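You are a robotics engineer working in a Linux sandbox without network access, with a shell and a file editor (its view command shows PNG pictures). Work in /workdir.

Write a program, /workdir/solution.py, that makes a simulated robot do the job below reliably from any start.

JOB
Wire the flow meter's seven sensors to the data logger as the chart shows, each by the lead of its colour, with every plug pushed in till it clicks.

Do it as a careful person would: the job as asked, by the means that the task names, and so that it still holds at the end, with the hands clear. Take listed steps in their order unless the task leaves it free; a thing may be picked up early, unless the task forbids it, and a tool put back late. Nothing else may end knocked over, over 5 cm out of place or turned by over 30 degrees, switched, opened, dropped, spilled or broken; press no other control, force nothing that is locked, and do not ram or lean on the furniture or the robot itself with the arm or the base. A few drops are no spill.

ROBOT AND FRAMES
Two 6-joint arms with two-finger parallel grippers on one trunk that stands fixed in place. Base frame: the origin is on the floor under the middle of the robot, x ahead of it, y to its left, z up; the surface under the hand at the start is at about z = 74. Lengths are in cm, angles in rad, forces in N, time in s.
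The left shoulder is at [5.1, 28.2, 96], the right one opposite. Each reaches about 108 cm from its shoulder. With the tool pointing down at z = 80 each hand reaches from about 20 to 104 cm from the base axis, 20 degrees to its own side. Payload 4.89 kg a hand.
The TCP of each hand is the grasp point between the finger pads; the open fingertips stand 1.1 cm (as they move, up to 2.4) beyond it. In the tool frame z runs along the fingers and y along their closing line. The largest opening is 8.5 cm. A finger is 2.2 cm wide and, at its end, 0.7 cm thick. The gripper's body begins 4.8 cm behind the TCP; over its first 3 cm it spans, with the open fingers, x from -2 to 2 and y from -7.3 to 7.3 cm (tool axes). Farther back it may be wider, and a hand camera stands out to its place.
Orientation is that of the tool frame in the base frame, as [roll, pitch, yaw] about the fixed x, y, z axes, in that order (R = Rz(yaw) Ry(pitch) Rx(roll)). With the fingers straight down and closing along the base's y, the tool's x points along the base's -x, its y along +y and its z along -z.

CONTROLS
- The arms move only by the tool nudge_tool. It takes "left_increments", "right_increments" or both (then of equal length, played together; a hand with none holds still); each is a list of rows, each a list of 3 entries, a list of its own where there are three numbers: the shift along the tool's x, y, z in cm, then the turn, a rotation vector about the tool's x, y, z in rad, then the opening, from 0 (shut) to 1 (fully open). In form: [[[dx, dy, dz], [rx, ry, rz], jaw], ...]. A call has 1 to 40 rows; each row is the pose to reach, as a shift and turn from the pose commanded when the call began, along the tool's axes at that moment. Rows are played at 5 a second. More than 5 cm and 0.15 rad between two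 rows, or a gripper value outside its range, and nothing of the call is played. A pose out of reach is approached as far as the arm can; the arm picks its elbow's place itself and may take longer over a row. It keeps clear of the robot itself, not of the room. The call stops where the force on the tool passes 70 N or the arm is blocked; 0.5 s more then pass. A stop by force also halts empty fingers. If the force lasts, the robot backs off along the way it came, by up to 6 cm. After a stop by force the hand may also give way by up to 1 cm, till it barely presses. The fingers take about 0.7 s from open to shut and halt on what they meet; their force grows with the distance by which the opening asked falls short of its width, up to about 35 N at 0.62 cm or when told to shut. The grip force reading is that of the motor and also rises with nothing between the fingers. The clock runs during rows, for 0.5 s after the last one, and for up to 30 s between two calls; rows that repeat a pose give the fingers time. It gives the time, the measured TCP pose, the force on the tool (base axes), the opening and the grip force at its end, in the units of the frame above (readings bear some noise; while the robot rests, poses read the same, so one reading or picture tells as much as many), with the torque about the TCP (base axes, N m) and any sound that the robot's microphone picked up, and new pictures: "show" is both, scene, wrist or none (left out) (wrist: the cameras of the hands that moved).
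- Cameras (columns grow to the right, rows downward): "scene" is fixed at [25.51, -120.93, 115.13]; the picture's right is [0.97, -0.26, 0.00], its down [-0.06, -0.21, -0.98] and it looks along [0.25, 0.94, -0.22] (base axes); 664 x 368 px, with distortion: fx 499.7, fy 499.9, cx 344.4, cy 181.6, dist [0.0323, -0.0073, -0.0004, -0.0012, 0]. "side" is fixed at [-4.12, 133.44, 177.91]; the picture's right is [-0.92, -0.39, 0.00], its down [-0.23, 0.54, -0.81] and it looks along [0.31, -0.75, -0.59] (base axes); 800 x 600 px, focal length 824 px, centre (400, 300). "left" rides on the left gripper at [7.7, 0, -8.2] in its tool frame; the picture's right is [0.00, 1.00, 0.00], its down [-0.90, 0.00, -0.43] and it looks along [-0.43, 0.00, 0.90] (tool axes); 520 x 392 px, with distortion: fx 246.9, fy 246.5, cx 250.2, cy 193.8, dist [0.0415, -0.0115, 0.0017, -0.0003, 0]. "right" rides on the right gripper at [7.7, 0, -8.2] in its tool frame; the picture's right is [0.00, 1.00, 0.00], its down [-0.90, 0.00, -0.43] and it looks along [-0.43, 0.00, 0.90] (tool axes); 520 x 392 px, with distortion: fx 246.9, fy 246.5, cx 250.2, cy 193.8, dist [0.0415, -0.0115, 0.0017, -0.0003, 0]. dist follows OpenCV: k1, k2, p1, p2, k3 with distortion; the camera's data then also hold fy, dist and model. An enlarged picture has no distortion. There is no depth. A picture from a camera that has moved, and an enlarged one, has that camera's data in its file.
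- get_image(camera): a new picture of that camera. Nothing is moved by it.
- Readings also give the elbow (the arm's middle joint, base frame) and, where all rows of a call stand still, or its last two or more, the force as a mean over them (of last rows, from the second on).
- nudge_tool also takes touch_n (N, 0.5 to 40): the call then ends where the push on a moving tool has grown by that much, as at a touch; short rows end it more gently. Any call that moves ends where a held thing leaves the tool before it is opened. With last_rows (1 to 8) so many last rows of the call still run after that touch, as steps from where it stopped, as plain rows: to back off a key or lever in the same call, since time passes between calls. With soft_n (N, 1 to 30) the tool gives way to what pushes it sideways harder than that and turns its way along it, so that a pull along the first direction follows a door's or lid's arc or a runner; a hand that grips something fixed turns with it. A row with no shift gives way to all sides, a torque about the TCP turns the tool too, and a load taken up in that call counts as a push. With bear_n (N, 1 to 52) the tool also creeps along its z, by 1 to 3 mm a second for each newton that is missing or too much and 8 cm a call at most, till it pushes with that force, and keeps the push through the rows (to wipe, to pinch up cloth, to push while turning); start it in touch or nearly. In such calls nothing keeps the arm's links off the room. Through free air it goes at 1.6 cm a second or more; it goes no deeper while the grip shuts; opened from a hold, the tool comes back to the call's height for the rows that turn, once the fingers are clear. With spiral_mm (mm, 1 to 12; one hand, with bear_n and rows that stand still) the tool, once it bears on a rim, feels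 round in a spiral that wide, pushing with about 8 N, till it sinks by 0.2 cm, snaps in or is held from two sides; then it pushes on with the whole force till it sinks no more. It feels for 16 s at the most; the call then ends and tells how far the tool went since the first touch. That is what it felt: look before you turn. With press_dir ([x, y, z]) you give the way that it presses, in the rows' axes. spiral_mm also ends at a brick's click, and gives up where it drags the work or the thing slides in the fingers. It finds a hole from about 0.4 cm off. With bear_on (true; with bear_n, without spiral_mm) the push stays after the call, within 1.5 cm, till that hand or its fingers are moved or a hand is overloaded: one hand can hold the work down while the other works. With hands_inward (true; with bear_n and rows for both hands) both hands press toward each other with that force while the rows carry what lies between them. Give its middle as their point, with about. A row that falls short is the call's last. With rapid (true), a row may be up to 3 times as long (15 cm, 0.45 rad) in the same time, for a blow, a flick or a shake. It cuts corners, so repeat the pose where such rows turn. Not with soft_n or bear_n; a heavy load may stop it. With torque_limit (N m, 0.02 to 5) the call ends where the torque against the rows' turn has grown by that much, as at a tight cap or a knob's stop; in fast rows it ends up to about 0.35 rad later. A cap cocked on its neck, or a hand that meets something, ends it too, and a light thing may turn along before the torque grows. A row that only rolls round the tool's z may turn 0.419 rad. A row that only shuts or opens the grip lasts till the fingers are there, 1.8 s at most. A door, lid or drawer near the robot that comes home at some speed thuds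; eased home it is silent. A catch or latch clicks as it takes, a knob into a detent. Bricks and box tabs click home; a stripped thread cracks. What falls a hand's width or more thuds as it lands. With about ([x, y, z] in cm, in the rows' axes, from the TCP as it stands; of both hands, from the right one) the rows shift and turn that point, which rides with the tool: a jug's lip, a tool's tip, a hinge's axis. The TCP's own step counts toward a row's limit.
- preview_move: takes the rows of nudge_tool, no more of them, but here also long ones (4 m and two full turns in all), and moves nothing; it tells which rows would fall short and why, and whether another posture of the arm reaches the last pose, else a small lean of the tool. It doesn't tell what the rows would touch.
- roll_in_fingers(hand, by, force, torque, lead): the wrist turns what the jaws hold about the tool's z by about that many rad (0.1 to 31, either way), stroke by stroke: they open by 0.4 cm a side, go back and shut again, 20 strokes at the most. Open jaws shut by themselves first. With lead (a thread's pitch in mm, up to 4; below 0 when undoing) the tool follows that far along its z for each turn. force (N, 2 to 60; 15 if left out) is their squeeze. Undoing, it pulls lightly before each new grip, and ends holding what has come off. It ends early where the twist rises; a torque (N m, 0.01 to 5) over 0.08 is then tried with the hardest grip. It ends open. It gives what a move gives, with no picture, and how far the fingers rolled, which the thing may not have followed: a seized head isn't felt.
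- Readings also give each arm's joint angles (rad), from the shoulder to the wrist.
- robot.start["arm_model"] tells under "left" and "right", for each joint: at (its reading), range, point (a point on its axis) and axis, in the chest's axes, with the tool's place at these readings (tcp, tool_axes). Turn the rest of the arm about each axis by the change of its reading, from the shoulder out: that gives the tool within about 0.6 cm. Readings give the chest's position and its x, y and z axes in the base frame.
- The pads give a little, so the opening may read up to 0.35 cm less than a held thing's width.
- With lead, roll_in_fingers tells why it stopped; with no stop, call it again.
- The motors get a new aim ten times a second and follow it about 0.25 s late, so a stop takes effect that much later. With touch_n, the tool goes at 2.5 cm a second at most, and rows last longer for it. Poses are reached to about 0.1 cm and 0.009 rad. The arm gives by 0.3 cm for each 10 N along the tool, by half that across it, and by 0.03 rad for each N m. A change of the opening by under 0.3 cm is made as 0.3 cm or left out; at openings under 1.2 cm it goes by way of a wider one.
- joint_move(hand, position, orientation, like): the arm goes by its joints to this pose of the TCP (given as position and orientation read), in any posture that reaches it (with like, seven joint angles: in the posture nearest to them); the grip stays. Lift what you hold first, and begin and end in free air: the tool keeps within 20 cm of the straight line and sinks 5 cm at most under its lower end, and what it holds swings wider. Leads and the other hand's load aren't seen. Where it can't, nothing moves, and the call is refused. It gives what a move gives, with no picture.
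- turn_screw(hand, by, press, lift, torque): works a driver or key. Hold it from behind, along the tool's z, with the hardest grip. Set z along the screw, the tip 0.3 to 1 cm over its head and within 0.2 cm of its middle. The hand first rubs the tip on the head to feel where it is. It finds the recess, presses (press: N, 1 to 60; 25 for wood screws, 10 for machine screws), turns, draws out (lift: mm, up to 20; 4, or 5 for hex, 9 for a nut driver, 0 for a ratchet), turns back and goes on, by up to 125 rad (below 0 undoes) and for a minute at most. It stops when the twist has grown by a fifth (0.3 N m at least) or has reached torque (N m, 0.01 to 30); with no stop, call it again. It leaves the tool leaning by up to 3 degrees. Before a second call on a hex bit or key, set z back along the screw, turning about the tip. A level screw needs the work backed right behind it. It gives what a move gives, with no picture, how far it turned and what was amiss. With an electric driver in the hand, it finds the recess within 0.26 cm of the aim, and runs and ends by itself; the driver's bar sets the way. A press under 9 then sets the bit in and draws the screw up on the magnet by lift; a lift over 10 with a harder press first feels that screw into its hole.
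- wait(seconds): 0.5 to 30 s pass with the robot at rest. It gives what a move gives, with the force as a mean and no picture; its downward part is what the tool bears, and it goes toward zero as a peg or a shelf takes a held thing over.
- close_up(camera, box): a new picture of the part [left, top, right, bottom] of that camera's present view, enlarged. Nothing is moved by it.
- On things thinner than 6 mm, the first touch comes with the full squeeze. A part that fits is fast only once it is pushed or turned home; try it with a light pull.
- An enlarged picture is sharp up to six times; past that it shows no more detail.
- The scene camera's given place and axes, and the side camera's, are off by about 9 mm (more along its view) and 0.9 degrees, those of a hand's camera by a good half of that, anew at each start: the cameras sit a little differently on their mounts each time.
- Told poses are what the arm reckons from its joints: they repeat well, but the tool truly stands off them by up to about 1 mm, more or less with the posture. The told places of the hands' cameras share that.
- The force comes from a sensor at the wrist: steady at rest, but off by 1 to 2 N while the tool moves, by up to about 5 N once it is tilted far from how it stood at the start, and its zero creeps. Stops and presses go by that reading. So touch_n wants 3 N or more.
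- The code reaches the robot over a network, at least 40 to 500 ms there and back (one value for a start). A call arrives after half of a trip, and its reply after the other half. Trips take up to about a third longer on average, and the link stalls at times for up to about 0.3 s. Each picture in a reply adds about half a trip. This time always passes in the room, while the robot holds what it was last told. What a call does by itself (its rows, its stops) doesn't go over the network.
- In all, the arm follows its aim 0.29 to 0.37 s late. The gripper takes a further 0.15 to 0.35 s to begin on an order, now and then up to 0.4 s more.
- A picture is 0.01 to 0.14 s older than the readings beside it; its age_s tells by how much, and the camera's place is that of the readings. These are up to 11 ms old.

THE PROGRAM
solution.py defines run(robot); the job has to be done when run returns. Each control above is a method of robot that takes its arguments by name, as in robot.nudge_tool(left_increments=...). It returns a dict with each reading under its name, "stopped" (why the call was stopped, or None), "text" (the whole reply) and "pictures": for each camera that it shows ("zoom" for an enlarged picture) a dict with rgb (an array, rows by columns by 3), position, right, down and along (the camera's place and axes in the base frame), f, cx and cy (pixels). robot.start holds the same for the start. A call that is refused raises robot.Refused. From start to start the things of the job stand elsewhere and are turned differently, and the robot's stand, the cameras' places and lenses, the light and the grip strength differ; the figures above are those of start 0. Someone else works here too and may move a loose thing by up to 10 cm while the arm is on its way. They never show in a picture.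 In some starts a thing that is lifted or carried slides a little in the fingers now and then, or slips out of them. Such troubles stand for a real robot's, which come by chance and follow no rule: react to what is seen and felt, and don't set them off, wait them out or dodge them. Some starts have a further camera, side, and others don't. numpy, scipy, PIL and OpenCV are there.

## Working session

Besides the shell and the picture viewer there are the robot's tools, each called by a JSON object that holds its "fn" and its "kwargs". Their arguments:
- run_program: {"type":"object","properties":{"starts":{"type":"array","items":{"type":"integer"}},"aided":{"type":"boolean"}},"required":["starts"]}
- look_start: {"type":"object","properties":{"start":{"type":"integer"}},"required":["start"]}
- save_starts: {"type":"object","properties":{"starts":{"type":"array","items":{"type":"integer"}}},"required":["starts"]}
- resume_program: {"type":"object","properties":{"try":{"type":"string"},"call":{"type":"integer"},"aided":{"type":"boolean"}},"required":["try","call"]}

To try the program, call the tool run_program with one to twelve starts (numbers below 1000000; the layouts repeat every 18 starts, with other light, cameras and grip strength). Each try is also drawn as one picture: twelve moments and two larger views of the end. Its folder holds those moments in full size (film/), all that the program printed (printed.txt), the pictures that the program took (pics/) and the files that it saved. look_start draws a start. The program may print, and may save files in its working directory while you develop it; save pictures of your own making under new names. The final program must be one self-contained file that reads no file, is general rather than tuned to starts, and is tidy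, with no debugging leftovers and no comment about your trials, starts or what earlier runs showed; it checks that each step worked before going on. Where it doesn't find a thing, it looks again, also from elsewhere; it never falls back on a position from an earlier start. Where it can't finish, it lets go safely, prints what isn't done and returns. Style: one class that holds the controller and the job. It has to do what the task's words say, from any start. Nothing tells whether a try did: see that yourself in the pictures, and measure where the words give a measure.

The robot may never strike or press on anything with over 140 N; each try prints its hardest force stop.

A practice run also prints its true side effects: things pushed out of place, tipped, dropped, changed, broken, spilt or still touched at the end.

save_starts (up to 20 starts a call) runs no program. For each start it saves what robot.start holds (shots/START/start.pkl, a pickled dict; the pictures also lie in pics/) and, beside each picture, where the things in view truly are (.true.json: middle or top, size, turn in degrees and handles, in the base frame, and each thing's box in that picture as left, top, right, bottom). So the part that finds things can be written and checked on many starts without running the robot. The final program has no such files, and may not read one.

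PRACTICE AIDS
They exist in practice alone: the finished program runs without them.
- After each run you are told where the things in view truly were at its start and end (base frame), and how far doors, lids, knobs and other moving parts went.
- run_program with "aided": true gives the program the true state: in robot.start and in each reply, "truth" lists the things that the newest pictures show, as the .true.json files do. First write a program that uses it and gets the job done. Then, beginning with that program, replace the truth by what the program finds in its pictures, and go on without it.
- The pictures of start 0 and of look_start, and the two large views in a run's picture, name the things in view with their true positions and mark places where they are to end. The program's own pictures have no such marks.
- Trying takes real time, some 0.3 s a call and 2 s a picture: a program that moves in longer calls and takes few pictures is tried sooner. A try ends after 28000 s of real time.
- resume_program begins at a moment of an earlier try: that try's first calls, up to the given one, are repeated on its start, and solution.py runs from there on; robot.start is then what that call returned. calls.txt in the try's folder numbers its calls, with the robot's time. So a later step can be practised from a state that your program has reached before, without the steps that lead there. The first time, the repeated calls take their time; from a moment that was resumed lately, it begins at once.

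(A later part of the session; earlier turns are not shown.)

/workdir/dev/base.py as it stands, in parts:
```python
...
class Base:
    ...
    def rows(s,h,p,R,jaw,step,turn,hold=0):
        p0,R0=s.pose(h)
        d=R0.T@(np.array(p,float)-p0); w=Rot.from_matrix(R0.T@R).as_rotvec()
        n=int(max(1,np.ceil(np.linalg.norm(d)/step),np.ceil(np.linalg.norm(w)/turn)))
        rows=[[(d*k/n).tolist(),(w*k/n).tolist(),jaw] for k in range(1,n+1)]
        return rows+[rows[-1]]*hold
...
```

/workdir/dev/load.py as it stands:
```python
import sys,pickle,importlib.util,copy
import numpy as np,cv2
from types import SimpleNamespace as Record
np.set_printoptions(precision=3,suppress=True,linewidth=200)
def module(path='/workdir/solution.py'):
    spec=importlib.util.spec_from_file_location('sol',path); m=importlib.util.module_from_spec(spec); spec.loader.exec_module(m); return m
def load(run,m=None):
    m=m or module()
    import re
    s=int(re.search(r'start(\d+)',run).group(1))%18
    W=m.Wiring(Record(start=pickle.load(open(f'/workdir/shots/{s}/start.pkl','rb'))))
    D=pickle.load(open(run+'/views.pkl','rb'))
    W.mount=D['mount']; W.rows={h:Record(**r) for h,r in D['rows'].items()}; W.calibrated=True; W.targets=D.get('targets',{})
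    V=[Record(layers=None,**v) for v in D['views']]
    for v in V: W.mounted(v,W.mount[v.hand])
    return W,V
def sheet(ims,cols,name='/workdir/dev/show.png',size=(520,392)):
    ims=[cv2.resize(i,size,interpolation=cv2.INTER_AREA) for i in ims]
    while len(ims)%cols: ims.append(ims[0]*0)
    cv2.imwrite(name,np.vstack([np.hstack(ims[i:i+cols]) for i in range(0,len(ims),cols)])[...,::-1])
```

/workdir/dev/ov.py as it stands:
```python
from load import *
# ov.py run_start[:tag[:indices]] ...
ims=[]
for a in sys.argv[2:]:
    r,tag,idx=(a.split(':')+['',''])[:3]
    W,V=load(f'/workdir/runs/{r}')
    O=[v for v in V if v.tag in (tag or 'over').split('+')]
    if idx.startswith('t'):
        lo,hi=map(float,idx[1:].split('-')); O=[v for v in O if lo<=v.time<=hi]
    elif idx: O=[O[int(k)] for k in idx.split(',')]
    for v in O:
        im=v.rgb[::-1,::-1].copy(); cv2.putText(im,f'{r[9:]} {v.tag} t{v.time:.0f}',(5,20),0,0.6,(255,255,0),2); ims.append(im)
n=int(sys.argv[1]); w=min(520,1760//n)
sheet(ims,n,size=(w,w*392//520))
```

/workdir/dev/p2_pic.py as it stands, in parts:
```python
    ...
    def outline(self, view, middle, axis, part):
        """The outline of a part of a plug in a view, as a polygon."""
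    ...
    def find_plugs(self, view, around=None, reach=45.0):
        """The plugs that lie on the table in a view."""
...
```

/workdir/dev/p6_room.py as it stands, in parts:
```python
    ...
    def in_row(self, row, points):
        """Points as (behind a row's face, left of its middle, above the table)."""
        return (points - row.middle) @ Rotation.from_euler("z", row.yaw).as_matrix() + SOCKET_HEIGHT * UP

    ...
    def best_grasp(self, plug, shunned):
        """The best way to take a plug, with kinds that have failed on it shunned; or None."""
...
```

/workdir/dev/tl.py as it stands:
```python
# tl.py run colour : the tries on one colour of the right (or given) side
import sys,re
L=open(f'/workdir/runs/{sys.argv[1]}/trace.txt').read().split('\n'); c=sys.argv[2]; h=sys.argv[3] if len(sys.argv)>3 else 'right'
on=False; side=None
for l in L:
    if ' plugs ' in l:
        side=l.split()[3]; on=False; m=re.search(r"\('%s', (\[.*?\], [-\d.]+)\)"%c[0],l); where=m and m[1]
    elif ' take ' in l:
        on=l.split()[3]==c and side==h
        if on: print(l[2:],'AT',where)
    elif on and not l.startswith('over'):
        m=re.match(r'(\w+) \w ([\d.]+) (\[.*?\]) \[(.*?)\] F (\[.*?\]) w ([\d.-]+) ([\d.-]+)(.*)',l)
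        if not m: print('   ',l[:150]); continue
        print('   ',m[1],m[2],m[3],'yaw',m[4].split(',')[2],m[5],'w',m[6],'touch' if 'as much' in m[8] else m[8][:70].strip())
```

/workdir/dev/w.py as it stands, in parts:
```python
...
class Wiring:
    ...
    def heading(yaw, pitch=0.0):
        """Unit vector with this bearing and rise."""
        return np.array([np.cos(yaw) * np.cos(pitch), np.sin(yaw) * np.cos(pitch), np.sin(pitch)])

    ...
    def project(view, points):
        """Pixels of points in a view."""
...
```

View /workdir/dev/show.png

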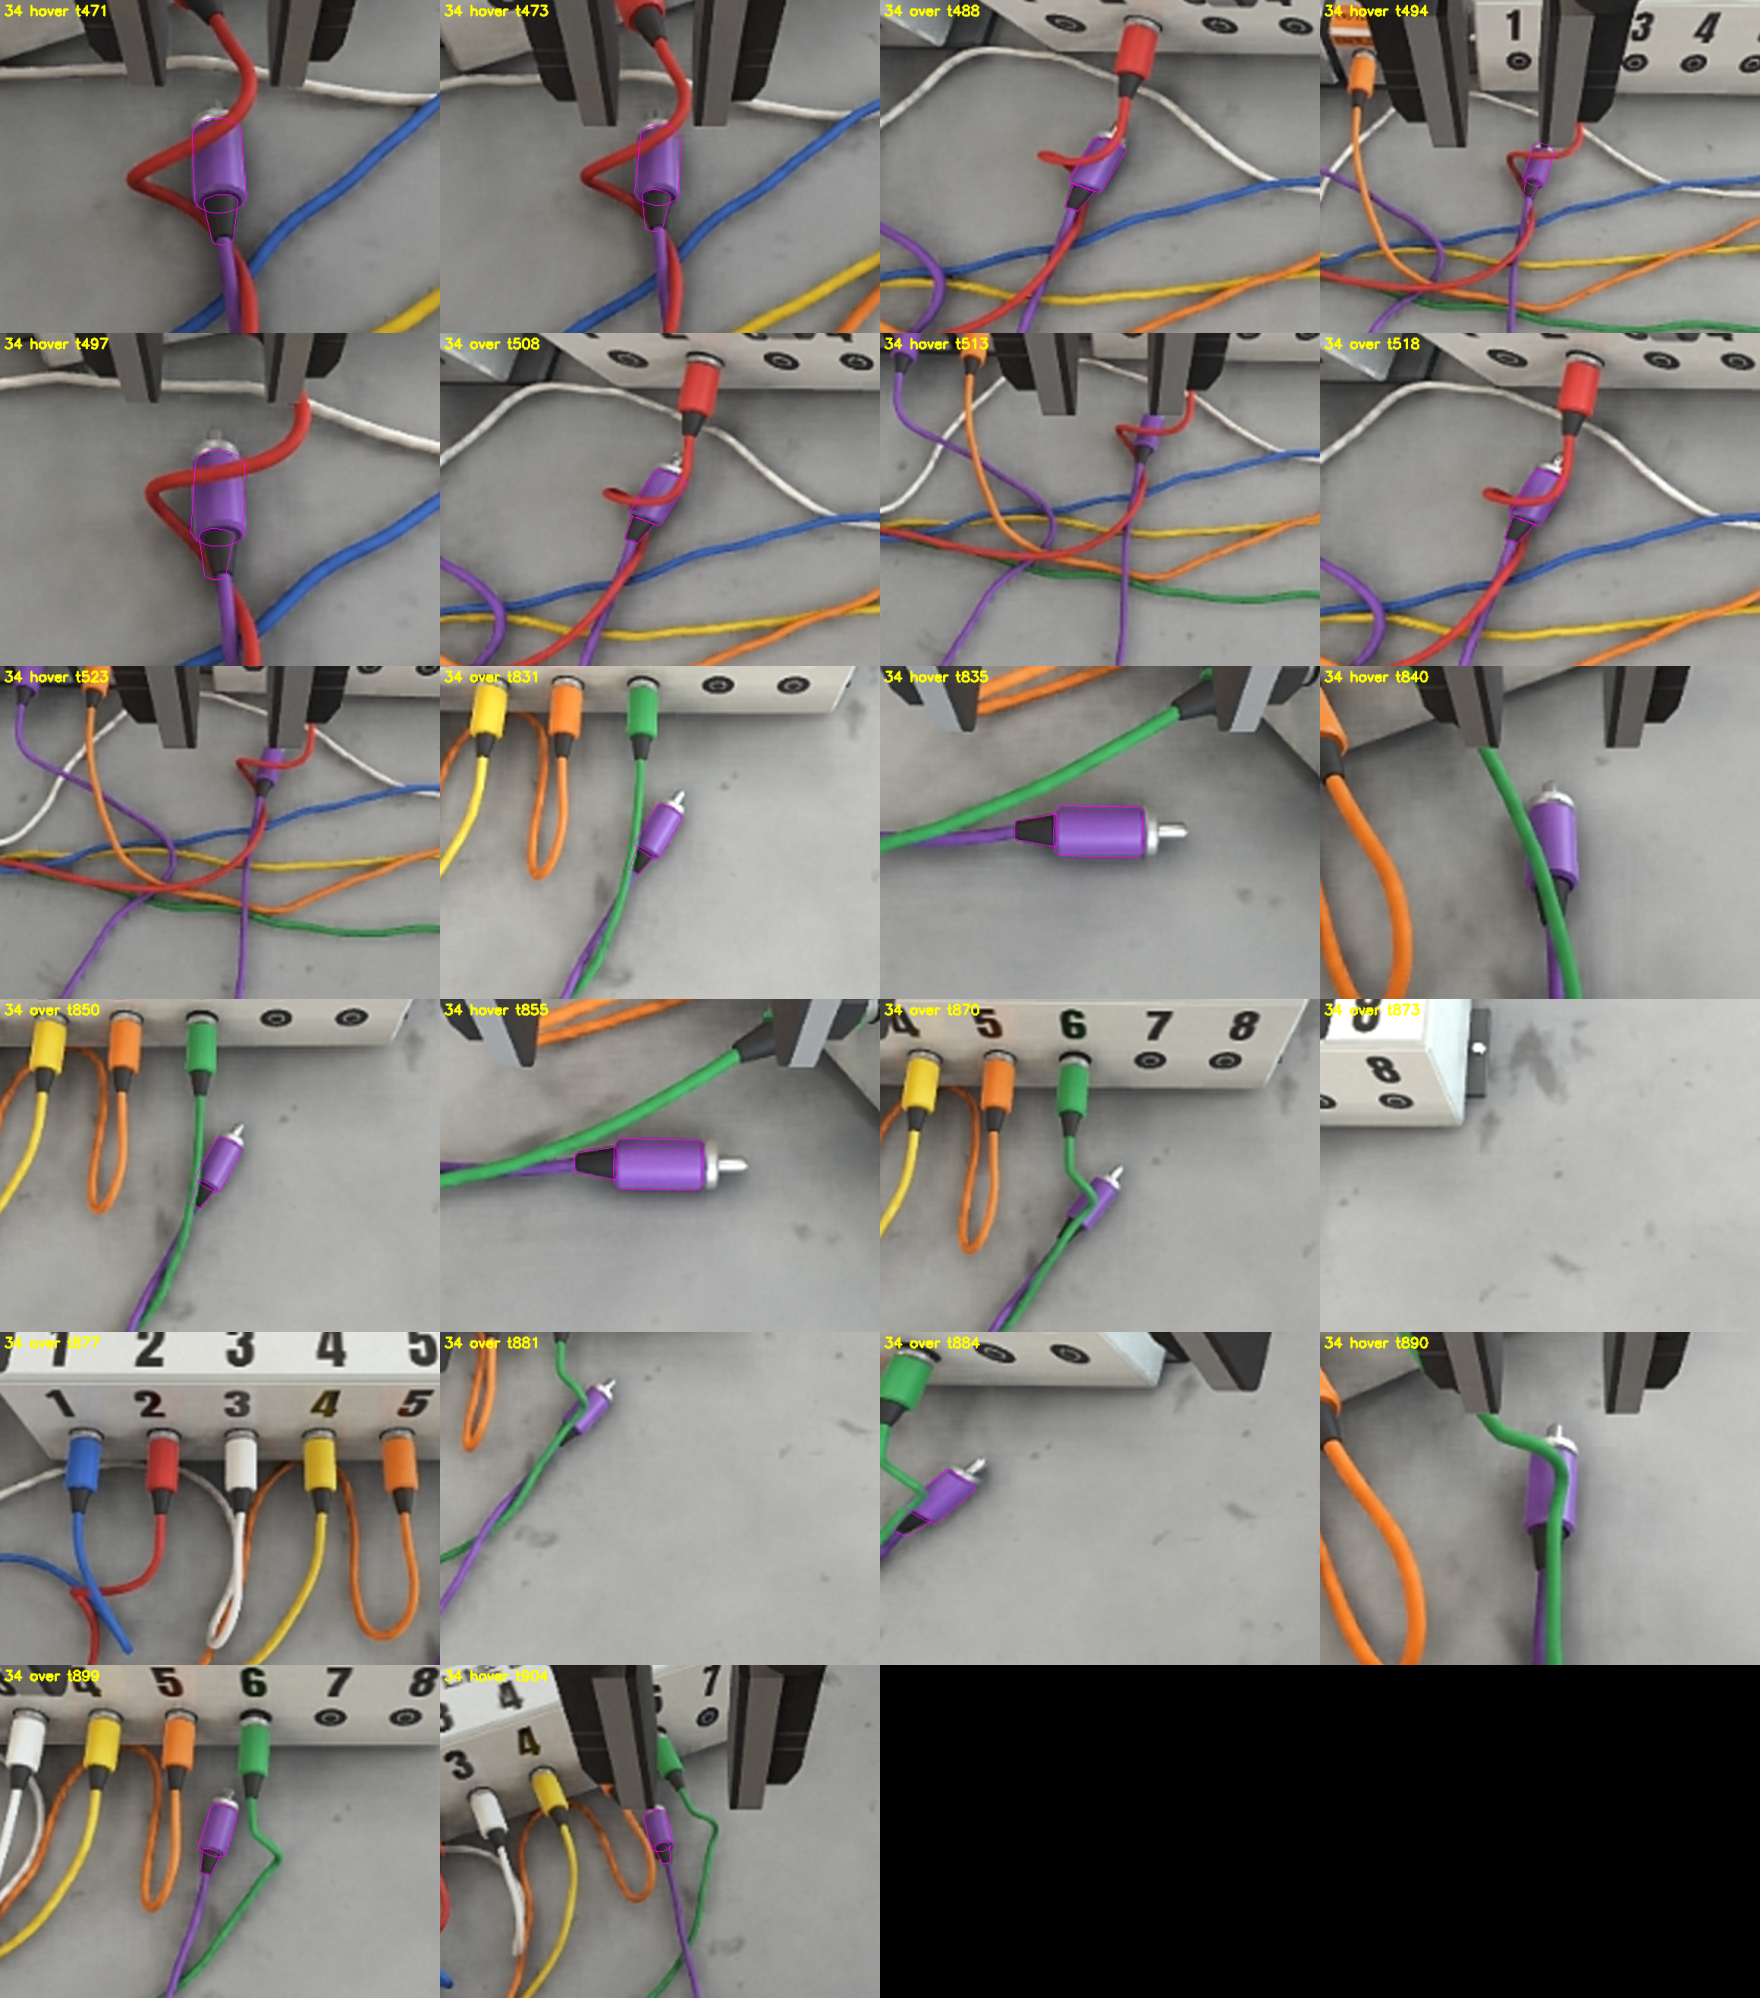

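```bash
cd /workdir/dev; python3 tl.py 013_start26 red | grep -v stands | cut -c1-140; python3 tl.py 013_start26 yellow | grep -v stands| cut -c1-140; grep "plugs right" ../runs/013_start26/trace.txt | cut -c1-200;  python3 ov.py 4 013_start26:over+hover:t520-735
```

```text
661.2 take red [] ('ends', 8.35, 0.0) AT [-15.7, -5.4], -1.3
    pick 662.6 [52.92, -30.5, 82.44] yaw  0.043 [-0.6, 0.9, 1.2] w 4.99 
    pick 663.5 [52.91, -30.5, 82.43] yaw  0.043 [-1.0, 0.8, 1.2] w 4.99 
    pick 664.5 [53.01, -30.45, 83.36] yaw  0.043 [-1.4, 0.4, -1.1] w 4.99 
676.4 take red [] ('shallow', 10.05, 0.0) AT [-15.7, -5.4], -1.3
    pick 680.5 [51.89, -30.01, 77.85] yaw  1.737 [-0.2, 0.7, 1.7] w 2.2 touch
    pick 681.5 [51.89, -30.01, 77.86] yaw  1.737 [0.1, 0.6, 0.8] w 2.2 
    pick 683.2 [51.81, -29.91, 83.45] yaw  1.737 [-0.6, 1.8, 0.4] w 2.2 
697.7 take red [] None AT [-15.7, -5.4], -1.3
714.2 take red [] None AT [-15.7, -5.4], -1.3
732.5 take red [] None AT [-15.7, -5.5], -1.4
851.8 take red [] ('full', 0.92, 0.0) AT [-16.3, -4.7], -1.4
    pick 856.2 [51.09, -28.94, 76.76] yaw  1.758 [-1.0, 1.3, 0.5] w 2.2 
    pick 857.6 [51.08, -28.93, 76.76] yaw  1.758 [-1.2, 1.4, 0.4] w 1.36 
    carry 866.4 [61.62, -24.53, 85.36] yaw  1.938 [-1.4, 1.6, -0.3] w 1.41 
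    carry 872.6 [62.94, -14.95, 79.62] yaw  3.137 [-0.8, 0.6, 0.7] w 1.41 
    # 872.6 held red [-0.11  0.    2.06] [-0.98  0.    0.17] -> [ 0.09 -0.1   2.03] [-0.98 -0.01  0.18] 0.92
    push 874.4 [63.9, -14.72, 79.74] yaw  -3.14 [-1.3, 1.1, 0.1] w 1.41 
    push 876.8 [64.95, -14.7, 79.65] yaw  -3.138 [0.0, 1.0, -0.9] w 1.41 touch
    push 879.0 [65.54, -14.72, 79.66] yaw  -3.138 [-21.1, -0.2, 4.1] w 1.41 snap
    # 879.0 pushed red 20 0.1 0.88 True
    push 881.2 [65.52, -14.72, 79.63] yaw  -3.138 [-1.4, 1.1, 0.6] w 1.41 
    push 882.5 [65.52, -14.72, 79.63] yaw  -3.138 [-1.3, 0.6, 0.7] w 2.29 
    push 884.1 [65.21, -14.75, 83.47] yaw  -3.138 [-0.4, 0.7, -0.6] w 2.29 
    
563.3 take yellow [] ('boot', 3.7, 2.4) AT [-12.8, -7.9], -1.6
    pick 569.2 [54.59, -30.18, 77.02] yaw  1.604 [-0.5, 0.7, 1.0] w 1.65 touch
    pick 570.6 [54.59, -30.17, 77.02] yaw  1.604 [-0.8, 0.7, 0.5] w 1.41 
    pick 572.0 [54.59, -30.18, 77.02] yaw  1.604 [-0.9, 0.9, 0.0] w 2.09 
    pick 573.9 [54.57, -30.14, 83.44] yaw  1.604 [-1.5, 0.9, -0.2] w 2.09 
584.4 take yellow [] ('full', 2.76, 0.0) AT [-12.8, -7.9], -1.5
    pick 589.0 [54.66, -32.12, 77.25] yaw  1.593 [-1.1, 1.6, 1.6] w 2.2 touch
    pick 590.4 [54.57, -32.04, 77.26] yaw  1.593 [-1.1, 1.3, 1.4] w 1.41 
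    carry 599.2 [61.8, -24.87, 83.66] yaw  2.628 [-0.5, 0.5, 0.5] w 1.41 
    carry 602.1 [62.95, -22.7, 80.24] yaw  3.14 [-0.9, 1.0, 0.7] w 1.41 
    # 602.1 held yellow [-0.04  0.    2.55] [-0.99  0.    0.17] -> [ 0.11 -0.11  2.54] [-0.99 -0.    0.17] 0.93
    shift 607.9 [56.2, -20.69, 78.89] yaw  3.14 [-0.5, 0.6, -0.2] w 1.41 
    shift 610.0 [56.15, -20.67, 77.26] yaw  3.14 [-0.4, 0.0, 1.2] w 1.41 touch
    shift 611.4 [56.15, -20.68, 77.26] yaw  3.14 [-0.3, 0.5, 1.0] w 2.2 
    shift 613.3 [55.96, -20.68, 83.42] yaw  3.14 [0.0, 1.6, 0.1] w 2.2 
620.6 take yellow [] ('full', 0.78, 0.0) AT [-9.6, 1.9], -0.0
    pick 625.3 [57.57, -22.59, 76.72] yaw  3.13 [-0.6, 1.3, 0.3] w 2.2 
    pick 626.7 [57.57, -22.59, 76.71] yaw  3.13 [-0.7, 1.0, 0.5] w 1.41 
    carry 635.2 [63.06, -22.72, 79.55] yaw  3.138 [-0.5, 0.4, 0.4] w 1.41 
    # 635.2 held yellow [-0.07  0.    2.  ] [-0.99  0.    0.17] -> [-0.06 -0.06  1.89] [-0.97 -0.    0.23] 0.95
    push 636.9 [63.74, -22.57, 79.6] yaw  -3.14 [-0.7, 0.8, 0.3] w 1.41 
    push 639.0 [64.43, -22.55, 79.49] yaw  -3.138 [-0.2, 1.7, -0.3] w 1.41 touch
    push 641.1 [64.91, -22.54, 79.51] yaw  -3.136 [-18.2, 1.7, 2.6] w 1.41 
    # 641.1 pushed yellow 20 0.01 0.47 False
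    push 643.3 [65.37, -22.53, 79.49] yaw  -3.137 [-30.4, 0.9, 3.0] w 1.41 snap
    # 643.3 pushed yellow 32 0.01 0.91 True
    push 645.6 [65.33, -22.53, 79.44] yaw  -3.138 [-1.7, 1.1, -2.9] w 1.41 
    push 646.8 [65.28, -22.63, 79.57] yaw  -3.138 [-0.9, 0.6, 0.0] w 2.29 
    push 648.3 [64.96, -22.62, 83.34] yaw  -3.138 [-0.2, 0.9, -0.6] w 2.29 
# 384.1 plugs right [('o', [-10.0, -21.5], -1.8), ('g', [-19.4, -17.2], -1.6), ('w', [-1.9, -12.2], -1.7), ('b', [-5.6, -11.0], -1.6), ('y', [-12.8, -7.9], -1.6), ('r', [-15.4, -5.8], -1.4), ('p', [-1
# 407.6 plugs right [('o', [-9.5, -21.7], -1.8), ('g', [-19.5, -17.2], -1.6), ('w', [-1.8, -11.5], -1.7), ('y', [-12.9, -7.9], -1.6), ('r', [-15.5, -5.8], -1.4), ('b', [-9.3, -5.3], -2.2), ('p', [-17.
# 449.4 plugs right [('o', [-9.5, -21.7], -1.8), ('g', [-19.5, -17.2], -1.6), ('w', [-1.8, -11.5], -1.7), ('y', [-12.9, -8.0], -1.6), ('r', [-15.5, -5.8], -1.4), ('p', [-17.1, -5.2], -1.9)]
# 475.0 plugs right [('o', [-9.5, -21.7], -1.8), ('g', [-19.4, -17.2], -1.6), ('w', [-10.8, -12.2], -1.9), ('y', [-12.8, -7.9], -1.6), ('r', [-15.4, -5.8], -1.4), ('p', [-17.1, -5.1], -1.9)]
# 516.5 plugs right [('o', [-9.5, -21.7], -1.8), ('g', [-19.4, -17.2], -1.6), ('y', [-12.8, -7.9], -1.6), ('r', [-15.5, -5.8], -1.4), ('p', [-17.1, -5.2], -1.8)]
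# 557.5 plugs right [('g', [-19.4, -17.2], -1.6), ('y', [-12.8, -7.9], -1.6), ('r', [-15.5, -5.7], -1.3), ('p', [-17.1, -5.2], -1.9)]
# 578.8 plugs right [('g', [-19.4, -17.2], -1.6), ('y', [-12.8, -7.9], -1.5), ('r', [-15.7, -5.7], -1.4), ('p', [-17.3, -5.1], -1.9)]
# 616.3 plugs right [('g', [-19.4, -17.2], -1.6), ('r', [-15.7, -5.4], -1.3), ('p', [-17.3, -5.0], -1.9), ('y', [-9.6, 1.9], -0.0)]
# 651.1 plugs right [('g', [-19.4, -17.1], -1.6), ('r', [-15.7, -5.4], -1.3), ('p', [-17.3, -5.0], -1.9)]
# 671.2 plugs right [('g', [-19.4, -17.2], -1.6), ('r', [-15.7, -5.4], -1.3), ('p', [-17.3, -5.0], -1.9)]
# 687.7 plugs right [('g', [-19.4, -17.1], -1.6), ('r', [-15.7, -5.4], -1.3), ('p', [-17.3, -5.0], -1.9)]
# 704.5 plugs right [('g', [-19.4, -17.1], -1.6), ('r', [-15.7, -5.4], -1.3), ('p', [-17.3, -5.0], -1.9)]
# 721.1 plugs right [('g', [-19.4, -17.1], -1.6), ('r', [-15.7, -5.5], -1.4), ('p', [-17.3, -5.0], -1.9)]
# 739.6 plugs right [('g', [-19.4, -17.1], -1.6), ('r', [-15.7, -5.4], -1.3), ('p', [-17.3, -5.0], -1.9)]
# 762.2 plugs right [('g', [-19.4, -17.1], -1.6), ('p', [-15.0, -9.8], -1.7), ('r', [-15.9, -5.0], -1.4)]
# 805.2 plugs right [('p', [-14.9, -9.8], -1.6), ('r', [-16.3, -4.7], -1.4)]
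# 846.3 plugs right [('r', [-16.3, -4.7], -1.4)]
```

View /workdir/dev/show.png

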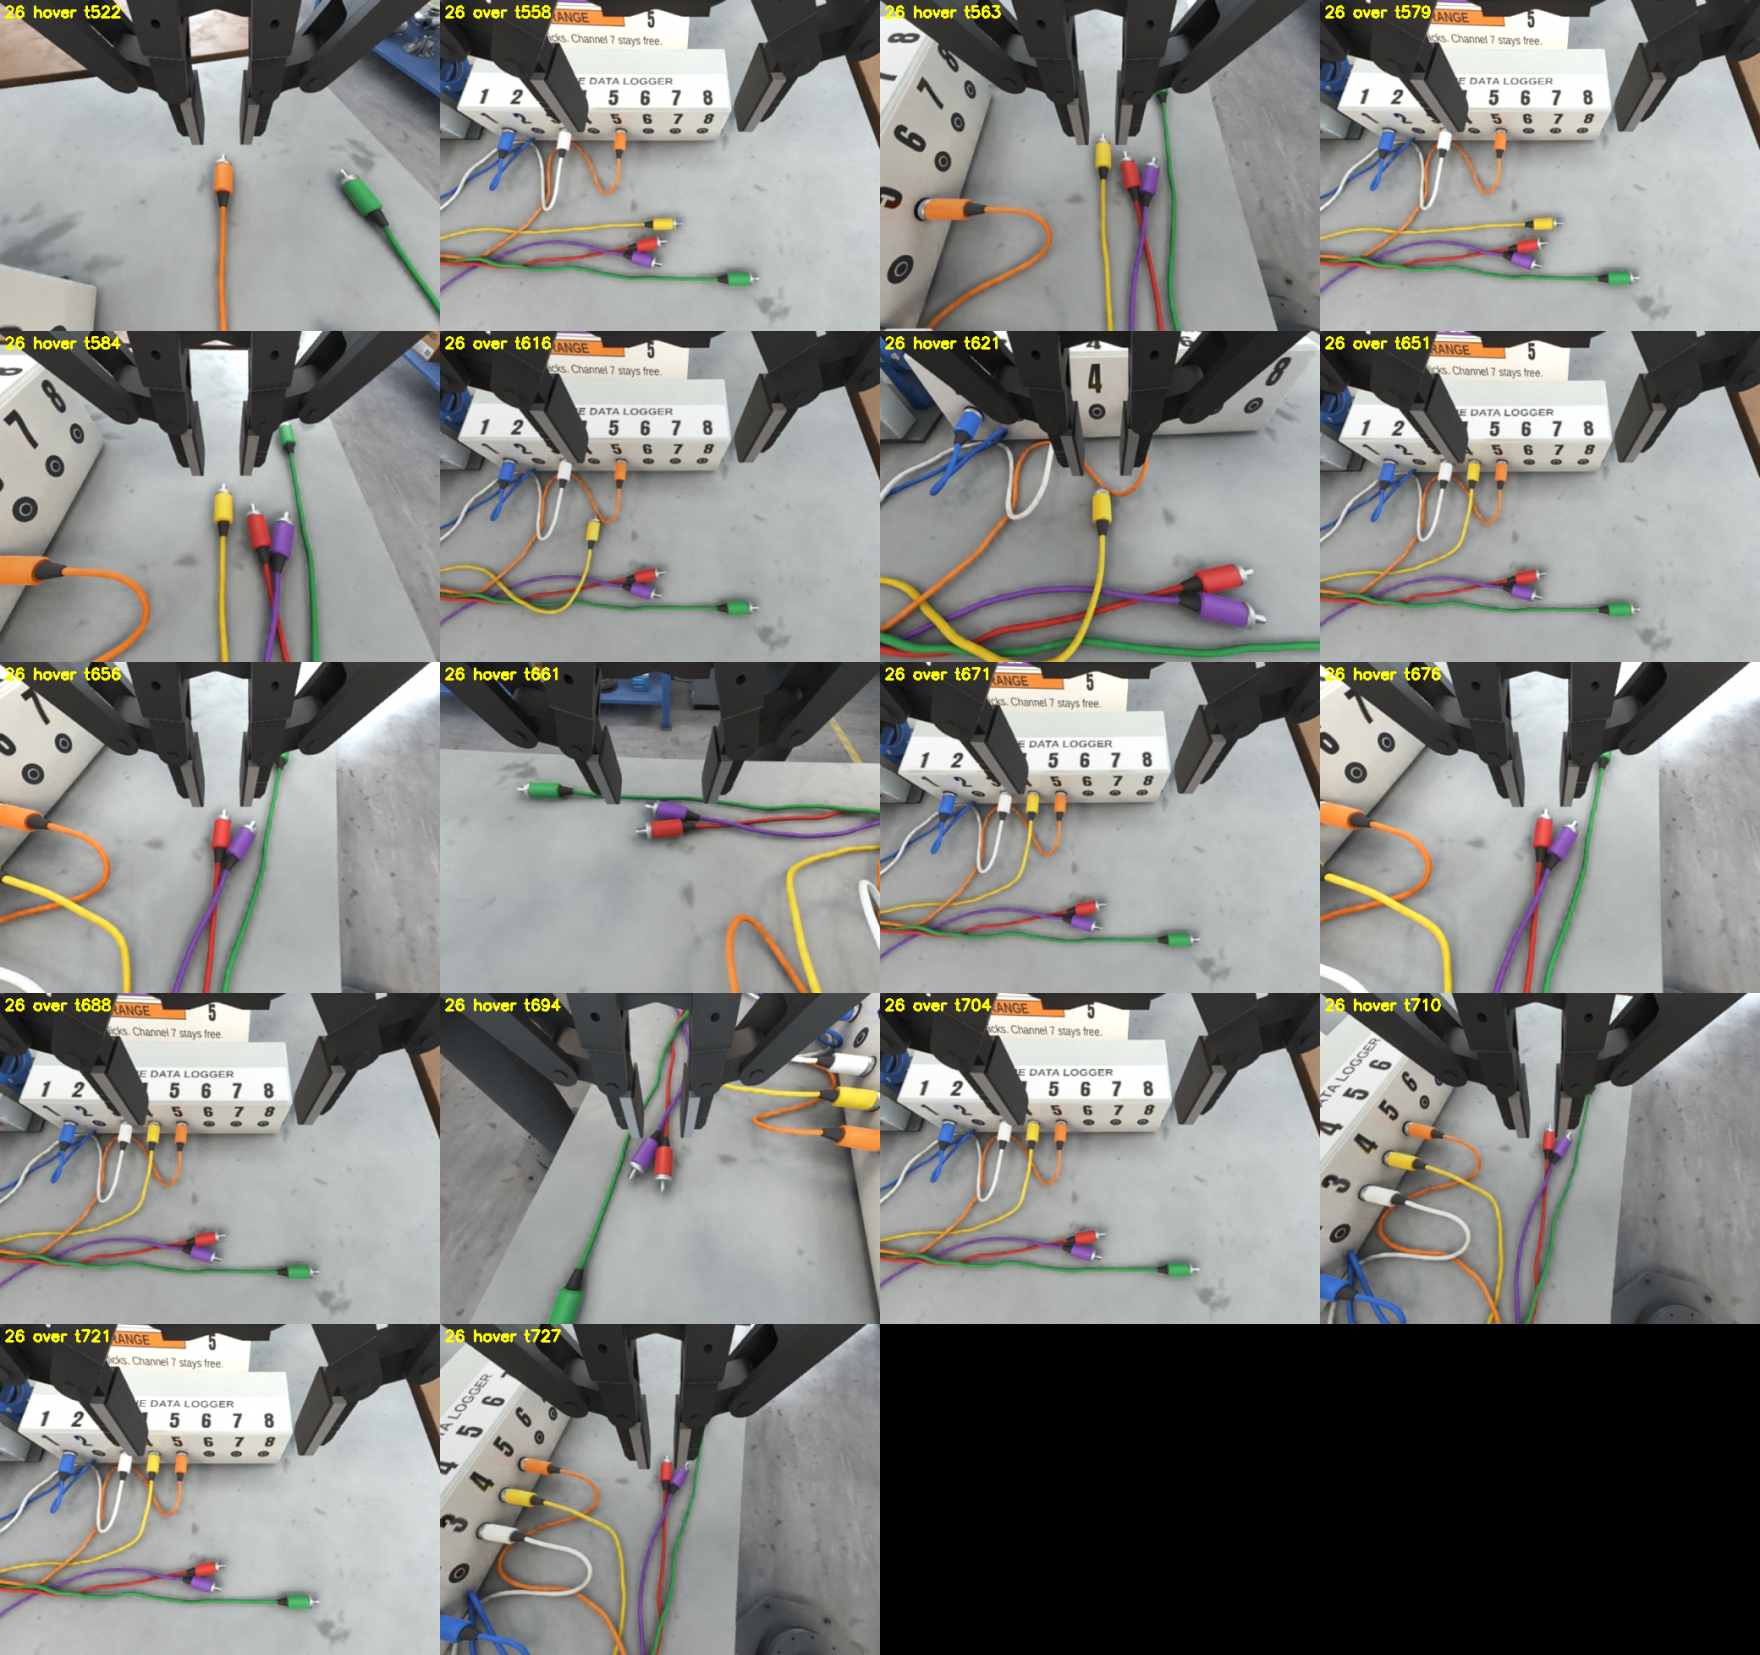

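```bash
cd /workdir/runs; awk '($1=="#" && $2>650 && $2<762) || ($3>650 && $3<762)' 013_start26/trace.txt | cut -c1-230 | grep -v plugs; python3 - <<'E'
import pickle
s=pickle.load(open('/workdir/shots/8/start.pkl','rb'))
for h in ('left','right'):
    M=s['arm_model'][h]
    print(h,[ (j['at'],j['range']) for j in (M['joints'] if isinstance(M,dict) and 'joints' in M else M)] if not isinstance(M,str) else M)
E
```

```text
over r 651.1 [58.95, -32.54, 94.97] [3.14, -0.092, 3.141] F [-1.1, 1.4, 0.3] w 8.51 0.0   
hover r 656.2 [51.69, -29.92, 82.49] [-3.14, 0.086, 1.822] F [0.0, 1.3, 0.7] w 2.2 0.0   
hover r 661.2 [52.93, -30.4, 82.42] [-3.133, 0.104, 0.043] F [-0.5, 1.0, 1.3] w 4.99 0.1   
# 661.2 take red [] ('ends', 8.35, 0.0)
pick r 662.6 [52.92, -30.5, 82.44] [-3.133, 0.104, 0.043] F [-0.6, 0.9, 1.2] w 4.99 0.1   
pick r 663.5 [52.91, -30.5, 82.43] [-3.133, 0.104, 0.043] F [-1.0, 0.8, 1.2] w 4.99 0.1   
pick r 664.5 [53.01, -30.45, 83.36] [-3.133, 0.104, 0.043] F [-1.4, 0.4, -1.1] w 4.99 0.1   
over r 671.2 [59.02, -32.72, 95.06] [3.138, -0.1, 3.137] F [-1.0, 1.3, -0.4] w 8.51 0.1   
hover r 676.4 [51.78, -29.87, 82.42] [3.14, 0.086, 1.831] F [-0.8, 1.2, 0.8] w 2.2 0.0   
# 676.4 take red [] ('shallow', 10.05, 0.0)
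pick r 680.5 [51.89, -30.01, 77.85] [-3.14, 0.075, 1.737] F [-0.2, 0.7, 1.7] w 2.2 0.1   stopped in row 16 (right hand): the force on the tool changed by as much as was asked; the commanded pose now 
pick r 681.5 [51.89, -30.01, 77.86] [-3.141, 0.075, 1.737] F [0.1, 0.6, 0.8] w 2.2 0.1   
pick r 683.2 [51.81, -29.91, 83.45] [-3.141, 0.075, 1.737] F [-0.6, 1.8, 0.4] w 2.2 0.0   
over r 687.7 [59.03, -32.64, 94.99] [3.14, -0.099, -3.136] F [-1.7, 1.0, -0.3] w 8.47 0.0   
hover r 693.6 [51.9, -30.01, 82.53] [3.136, -0.001, -1.348] F [-0.4, -0.1, 0.4] w 2.29 0.1   
hover r 697.7 [51.41, -27.29, 85.37] [3.135, -0.005, -0.049] F [-0.7, 0.3, -0.1] w 1.47 0.0   
# 697.7 take red [] None
over r 704.5 [59.0, -32.65, 94.9] [3.14, -0.106, 3.141] F [-1.1, 0.9, 0.4] w 8.51 0.0   
hover r 709.6 [50.93, -24.23, 89.38] [3.138, -0.004, 1.815] F [-0.5, 0.9, -0.2] w 1.52 0.1   
hover r 714.2 [51.45, -27.72, 85.54] [-3.141, -0.007, 0.097] F [-1.0, 1.3, 0.5] w 2.24 0.1   
# 714.2 take red [] None
over r 721.1 [59.04, -32.56, 94.89] [-3.14, -0.105, -3.136] F [-1.6, 0.4, -0.6] w 8.51 0.0   
hover r 727.0 [50.84, -24.19, 89.45] [3.138, -0.005, 1.771] F [-0.8, 0.6, -0.1] w 1.43 0.0   
hover r 732.5 [51.39, -27.56, 85.62] [3.14, -0.002, 0.105] F [-1.2, 1.0, 0.4] w 2.16 0.1   
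# 732.5 take red [] None
over r 739.6 [58.98, -32.61, 94.98] [-3.14, -0.096, -3.138] F [-1.0, 0.6, -0.2] w 8.51 0.0   
hover r 743.0 [49.12, -29.42, 82.59] [3.135, 0.098, 2.984] F [-0.4, 1.0, 0.1] w 5.04 0.0   
# 743.0 take purple [] ('ends', 4.95, 0.0)
pick r 747.5 [49.17, -29.4, 77.3] [-3.141, 0.096, 2.927] F [-0.4, 1.0, 0.7] w 5.04 0.0   
pick r 749.6 [49.15, -29.42, 77.34] [3.14, 0.098, 2.927] F [-0.7, 1.3, 2.5] w 2.99 27.0   
shift r 754.1 [51.46, -34.43, 78.93] [-3.136, 0.098, 3.011] F [0.2, 1.5, -0.1] w 3.04 27.9   
shift r 756.0 [51.43, -34.42, 77.37] [-3.136, 0.098, 3.011] F [-0.9, 1.1, 0.1] w 2.99 26.5   stopped in row 5 (right hand): the force on the tool changed by as much as was asked; the commanded pose now l
shift r 757.4 [51.42, -34.42, 77.37] [-3.136, 0.098, 3.011] F [-0.9, 1.1, -0.1] w 4.99 0.0   
shift r 759.4 [51.3, -34.42, 83.43] [-3.137, 0.1, 3.011] F [-0.8, 1.2, -0.6] w 4.99 0.1   Traceback (most recent call last):
  File "<stdin>", line 5, in <module>
TypeError: string indices must be integers, not 'str'
```

```bash
cd /workdir/runs; python3 - <<'E'
import pickle
s=pickle.load(open('/workdir/shots/8/start.pkl','rb'))
print(s['arm_model']['right']); print(s['text'][:1500] if 'text' in s else s.keys())
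E
awk '$2>655 && $2<716' 013_start26/calls.txt | head -30; grep -h "joint" -r 013_start26/printed.txt | head; python3 /workdir/dev/tl.py 013_start35 blue | grep -v stands | cut -c1-150
```

```text
{'at': [-0.24557, 0.11746, 0.0, 1.77308, 1.89072, 1.5708, -0.24504], 'range': [[-2.96706, 2.96706], [-1.65806, 1.95477], [0.0, 0.0], [0.03491, 2.86234], [-1.15192, 4.76475], [-2.96706, 2.96706], [-3.05433, 3.05433]], 'point': [[6.0, -42.0, 0.0], [9.36, -28.61, 0.0], [9.36, -28.61, 0.0], [11.0, -42.53, 42.21], [47.1, -51.58, 29.89], [50.19, -39.26, 29.89], [59.89, -41.69, 19.89]], 'axis': [[0.0, 0.0, 1.0], [0.2431, 0.97, 0.0], [0.0, 0.0, 0.0], [0.2431, 0.97, 0.0], [-0.2431, -0.97, 0.0], [-0.97, 0.2431, -0.0002], [0.0002, 0.0, -1.0]], 'slides': [False, False, False, False, False, False, False], 'tcp': [59.89, -41.69, 5.68], 'tool_axes': [[-1.0, 0.0005, -0.0002], [0.0005, 1.0, 0.0], [0.0002, 0.0, -1.0]]}
time_s: 0.0
left_position: [53.99, 15.11, 109.69]
left_orientation: [3.141, 0.0, 3.141]
left_ft_force: [0.0, 0.0, 0.0]
left_wrist_torque: [0.0, 0.0, 0.0]
left_gripper_width: 8.53
left_grasp_force: 0.1
left_joint angles: [0.265, 0.103, 0.0, 1.58, 1.682, 1.571, 0.265]
left_elbow: [10.0, 40.22, 138.3]
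right_position: [59.89, -41.71, 101.69]
right_orientation: [-3.142, 0.0, -3.142]
right_ft_force: [0.0, 0.0, 0.0]
right_wrist_torque: [0.0, 0.0, 0.0]
right_gripper_width: 8.53
right_grasp_force: 0.0
right_joint angles: [-0.246, 0.117, 0.0, 1.773, 1.89, 1.571, -0.244]
right_elbow: [11.01, -42.5, 138.2]
chest position: [0.0, 0.01, 95.99]
chest axes: [[1.0, 0.0, 0.0], [0.0, 1.0, 0.0], [0.0, 0.0, 1.0]]
257 656.2 s nudge_tool
258 656.3 s get_image
259 661.2 s nudge_tool
260 661.3 s get_image
261 662.6 s nudge_tool
262 663.5 s nudge_tool
263 664.5 s nudge_tool
264 671.2 s nudge_tool
265 671.3 s get_image
266 676.4 s nudge_tool
267 676.6 s get_image
268 680.5 s nudge_tool
269 681.5 s nudge_tool
270 683.2 s nudge_tool
271 687.7 s nudge_tool
272 687.8 s get_image
273 693.6 s nudge_tool
274 693.7 s get_image
275 697.7 s nudge_tool
276 704.5 s nudge_tool
277 704.6 s get_image
278 709.6 s nudge_tool
279 709.7 s get_image
280 714.2 s nudge_tool
498.4 take blue [] None AT [1.7, -19.0], -1.1
560.5 take blue [] ('ends', 6.2, 0.0) AT [1.7, -19.0], -1.1
    pick 566.1 [74.33, -38.45, 77.25] yaw  -1.292 [0.1, 0.5, -0.1] w 5.04 
    pick 568.2 [74.26, -38.48, 77.24] yaw  -1.292 [-2.2, -0.3, 0.0] w 1.4 
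    pick 570.0 [74.38, -38.41, 77.26] yaw  -1.292 [0.0, 0.7, -0.4] w 4.97 
    pick 572.3 [74.46, -38.8, 83.41] yaw  -1.292 [0.3, 0.7, -0.7] w 4.97 
602.8 take blue [] ('reversed', 6.6, 0.0) AT [1.8, -19.0], -1.1
    pick 607.1 [73.36, -38.84, 77.81] yaw  -2.044 [-0.3, 0.6, -0.2] w 3.43 touch
    pick 608.4 [73.38, -38.81, 77.79] yaw  -2.044 [-0.1, -1.8, 0.5] w 3.43 
    pick 610.4 [73.18, -39.07, 83.38] yaw  -2.044 [-0.9, -0.2, -0.9] w 3.43 
621.5 take blue [] ('ends', 9.18, 0.0) AT [1.6, -19.0], -1.1
    pick 627.0 [73.88, -38.68, 77.37] yaw  -1.325 [-0.2, 0.5, -0.1] w 4.97 
    pick 628.9 [73.97, -38.68, 77.46] yaw  -1.326 [2.5, 0.5, 1.6] w 1.4 
    pick 630.7 [73.84, -38.69, 77.33] yaw  -1.326 [-0.5, 0.8, -0.1] w 5.04 
    pick 633.0 [73.9, -38.94, 83.45] yaw  -1.326 [-0.3, 0.7, -0.9] w 5.08 
810.2 take blue ['purple'] ('reversed', 8.19, 0.0) AT [1.5, -18.9], -1.2
    pick 815.6 [74.46, -39.52, 76.87] yaw  -1.15 [-0.6, 0.5, -0.4] w 2.17 
    pick 817.4 [74.53, -39.5, 76.92] yaw  -1.152 [2.2, 1.6, 0.4] w 1.4 
    shift 819.7 [73.64, -40.52, 77.61] yaw  -1.154 [-0.6, 7.7, -0.1] w 1.4 touch
    shift 821.1 [73.63, -40.51, 77.12] yaw  -1.152 [-1.0, 8.2, 0.1] w 1.4 
    shift 823.9 [73.58, -40.43, 77.15] yaw  -1.155 [0.3, 0.0, 0.1] w 2.27 
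    shift 826.2 [73.8, -41.01, 83.41] yaw  -1.155 [0.0, 0.2, -0.7] w 2.27 
883.2 take blue [] ('reversed', 6.9, 0.0) AT [0.1, -18.8], -1.4
    pick 888.6 [72.61, -38.28, 76.93] yaw  -1.471 [-0.4, 0.3, -0.3] w 2.2 
    pick 890.5 [72.59, -38.28, 76.93] yaw  -1.471 [-1.0, 0.4, -0.1] w 1.4 
    shift 897.1 [63.53, -36.29, 78.83] yaw  -1.471 [-0.3, 0.2, -1.0] w 1.4 
    shift 899.2 [63.5, -36.31, 77.11] yaw  -1.471 [-0.4, 0.6, -0.4] w 1.4 
    shift 900.9 [63.51, -36.31, 77.11] yaw  -1.471 [-0.4, 0.7, -0.2] w 2.27 
    shift 903.2 [63.52, -36.65, 83.47] yaw  -1.471 [-0.2, 0.6, -0.6] w 2.27 
914.0 take blue [] ('full', 0.28, 0.0) AT [-9.0, -17.3], -1.4
    pick 919.1 [63.44, -36.35, 76.66] yaw  1.74 [-0.6, 0.0, 0.1] w 2.2 
    pick 921.1 [63.44, -36.36, 76.67] yaw  1.738 [-0.4, 0.0, 0.3] w 1.4 
    carry 930.2 [66.6, -26.46, 84.89] yaw  2.089 [-0.8, -0.2, -0.2] w 1.4 
    carry 939.3 [66.94, -6.86, 82.95] yaw  3.092 [-1.8, -0.5, -0.4] w 1.4 
    carry 942.1 [67.88, -5.94, 79.57] yaw  -3.14 [-1.9, -0.1, -0.8] w 1.4 
    # 942.1 held blue [-0.07  0.    1.96] [-0.99  0.    0.17] -> [ 0.1  -0.    1.99] [-0.99 -0.    0.13] 0.87
    push 944.8 [68.98, -5.9, 79.73] yaw  -3.14 [-1.6, -0.2, -0.9] w 1.4 
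    push 947.3 [69.8, -5.83, 79.67] yaw  -3.138 [0.7, 1.2, -1.0] w 1.4 touch
    push 949.8 [70.28, -5.8, 79.7] yaw  -3.137 [-15.2, 1.4, 1.4] w 1.4 
    # 949.8 pushed blue 20 0.1 0.59 False
    push 952.3 [70.55, -5.8, 79.71] yaw  -3.136 [-30.3, -0.5, 4.2] w 1.4 snap
    # 952.3 pushed blue 32 0.1 0.84 True
    push 954.8 [70.51, -5.81, 79.66] yaw  -3.136 [-1.2, 3.5, -1.2] w 1.4 
    push 956.4 [70.5, -5.9, 79.64] yaw  -3.136 [-1.1, 0.4, -0.5] w 2.27 
    push 958.3 [70.36, -5.9, 83.46] yaw  -3.136 [-0.8, 0.3, -0.9] w 2.27 
    
```

```bash
cd /workdir/dev; cat > hv.py <<'E'
from load import *
# hv.py cols run:colour:tLO-HI[:tags] ... : views cropped round the plug, with its fit and the planned grasp
m=module(); ims=[]
for a in sys.argv[2:]:
    r,c,t,tags=(a.split(':')+['hover+over'])[:4]; lo,hi=map(float,t.split('-'))
    W,V=load('/workdir/runs/'+r,m); last=None
    for v in V:
        if v.tag in('hover','over') and lo-30<=v.time<=hi:
            W.seated=v.seated
            P=[p for p in W.find_plugs(v) if p.colour==c]; v.layers=v.layers if P else None
            if P: last=P[0].middle
            if v.tag not in tags or v.time<lo: continue
            im=cv2.resize(v.rgb,None,fx=3,fy=3,interpolation=cv2.INTER_CUBIC)
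            ctr=np.array([260,196])*3 if last is None else np.int32(W.project(v,last)*3); txt=''
            for p in P[:1]:
                for part in (m.BARREL,m.BOOT): cv2.polylines(im,[np.int32((W.outline(v,p.middle,W.heading(p.yaw),part)+0.5)*3)],True,(255,0,255),1)
                g=W.best_grasp(p,[])
                txt=f'{W.in_row(W.rows[v.hand],p.middle)[:2].round(1)} {p.yaw:.2f} s{p.score:.1f} '+(f'{g.kind} {g.cost:.1f}' if g else '')
            x,y=np.clip(ctr-(290,220),0,(1560-580,1176-440))
            im=im[y:y+440,x:x+580][::-1,::-1].copy(); cv2.putText(im,f'{r[9:]} {v.tag} t{v.time:.0f}',(5,24),0,0.8,(255,255,0),2); cv2.putText(im,txt,(5,430),0,0.8,(255,255,0),2); ims.append(im)
n=int(sys.argv[1]); w=min(580,1760//n); sheet(ims,n,size=(w,w*440//580))
E
python3 hv.py 5 013_start35:blue:485-500:hover 013_start35:blue:545-625:hover 013_start35:blue:795-885:hover
```

```text
(no output)
```

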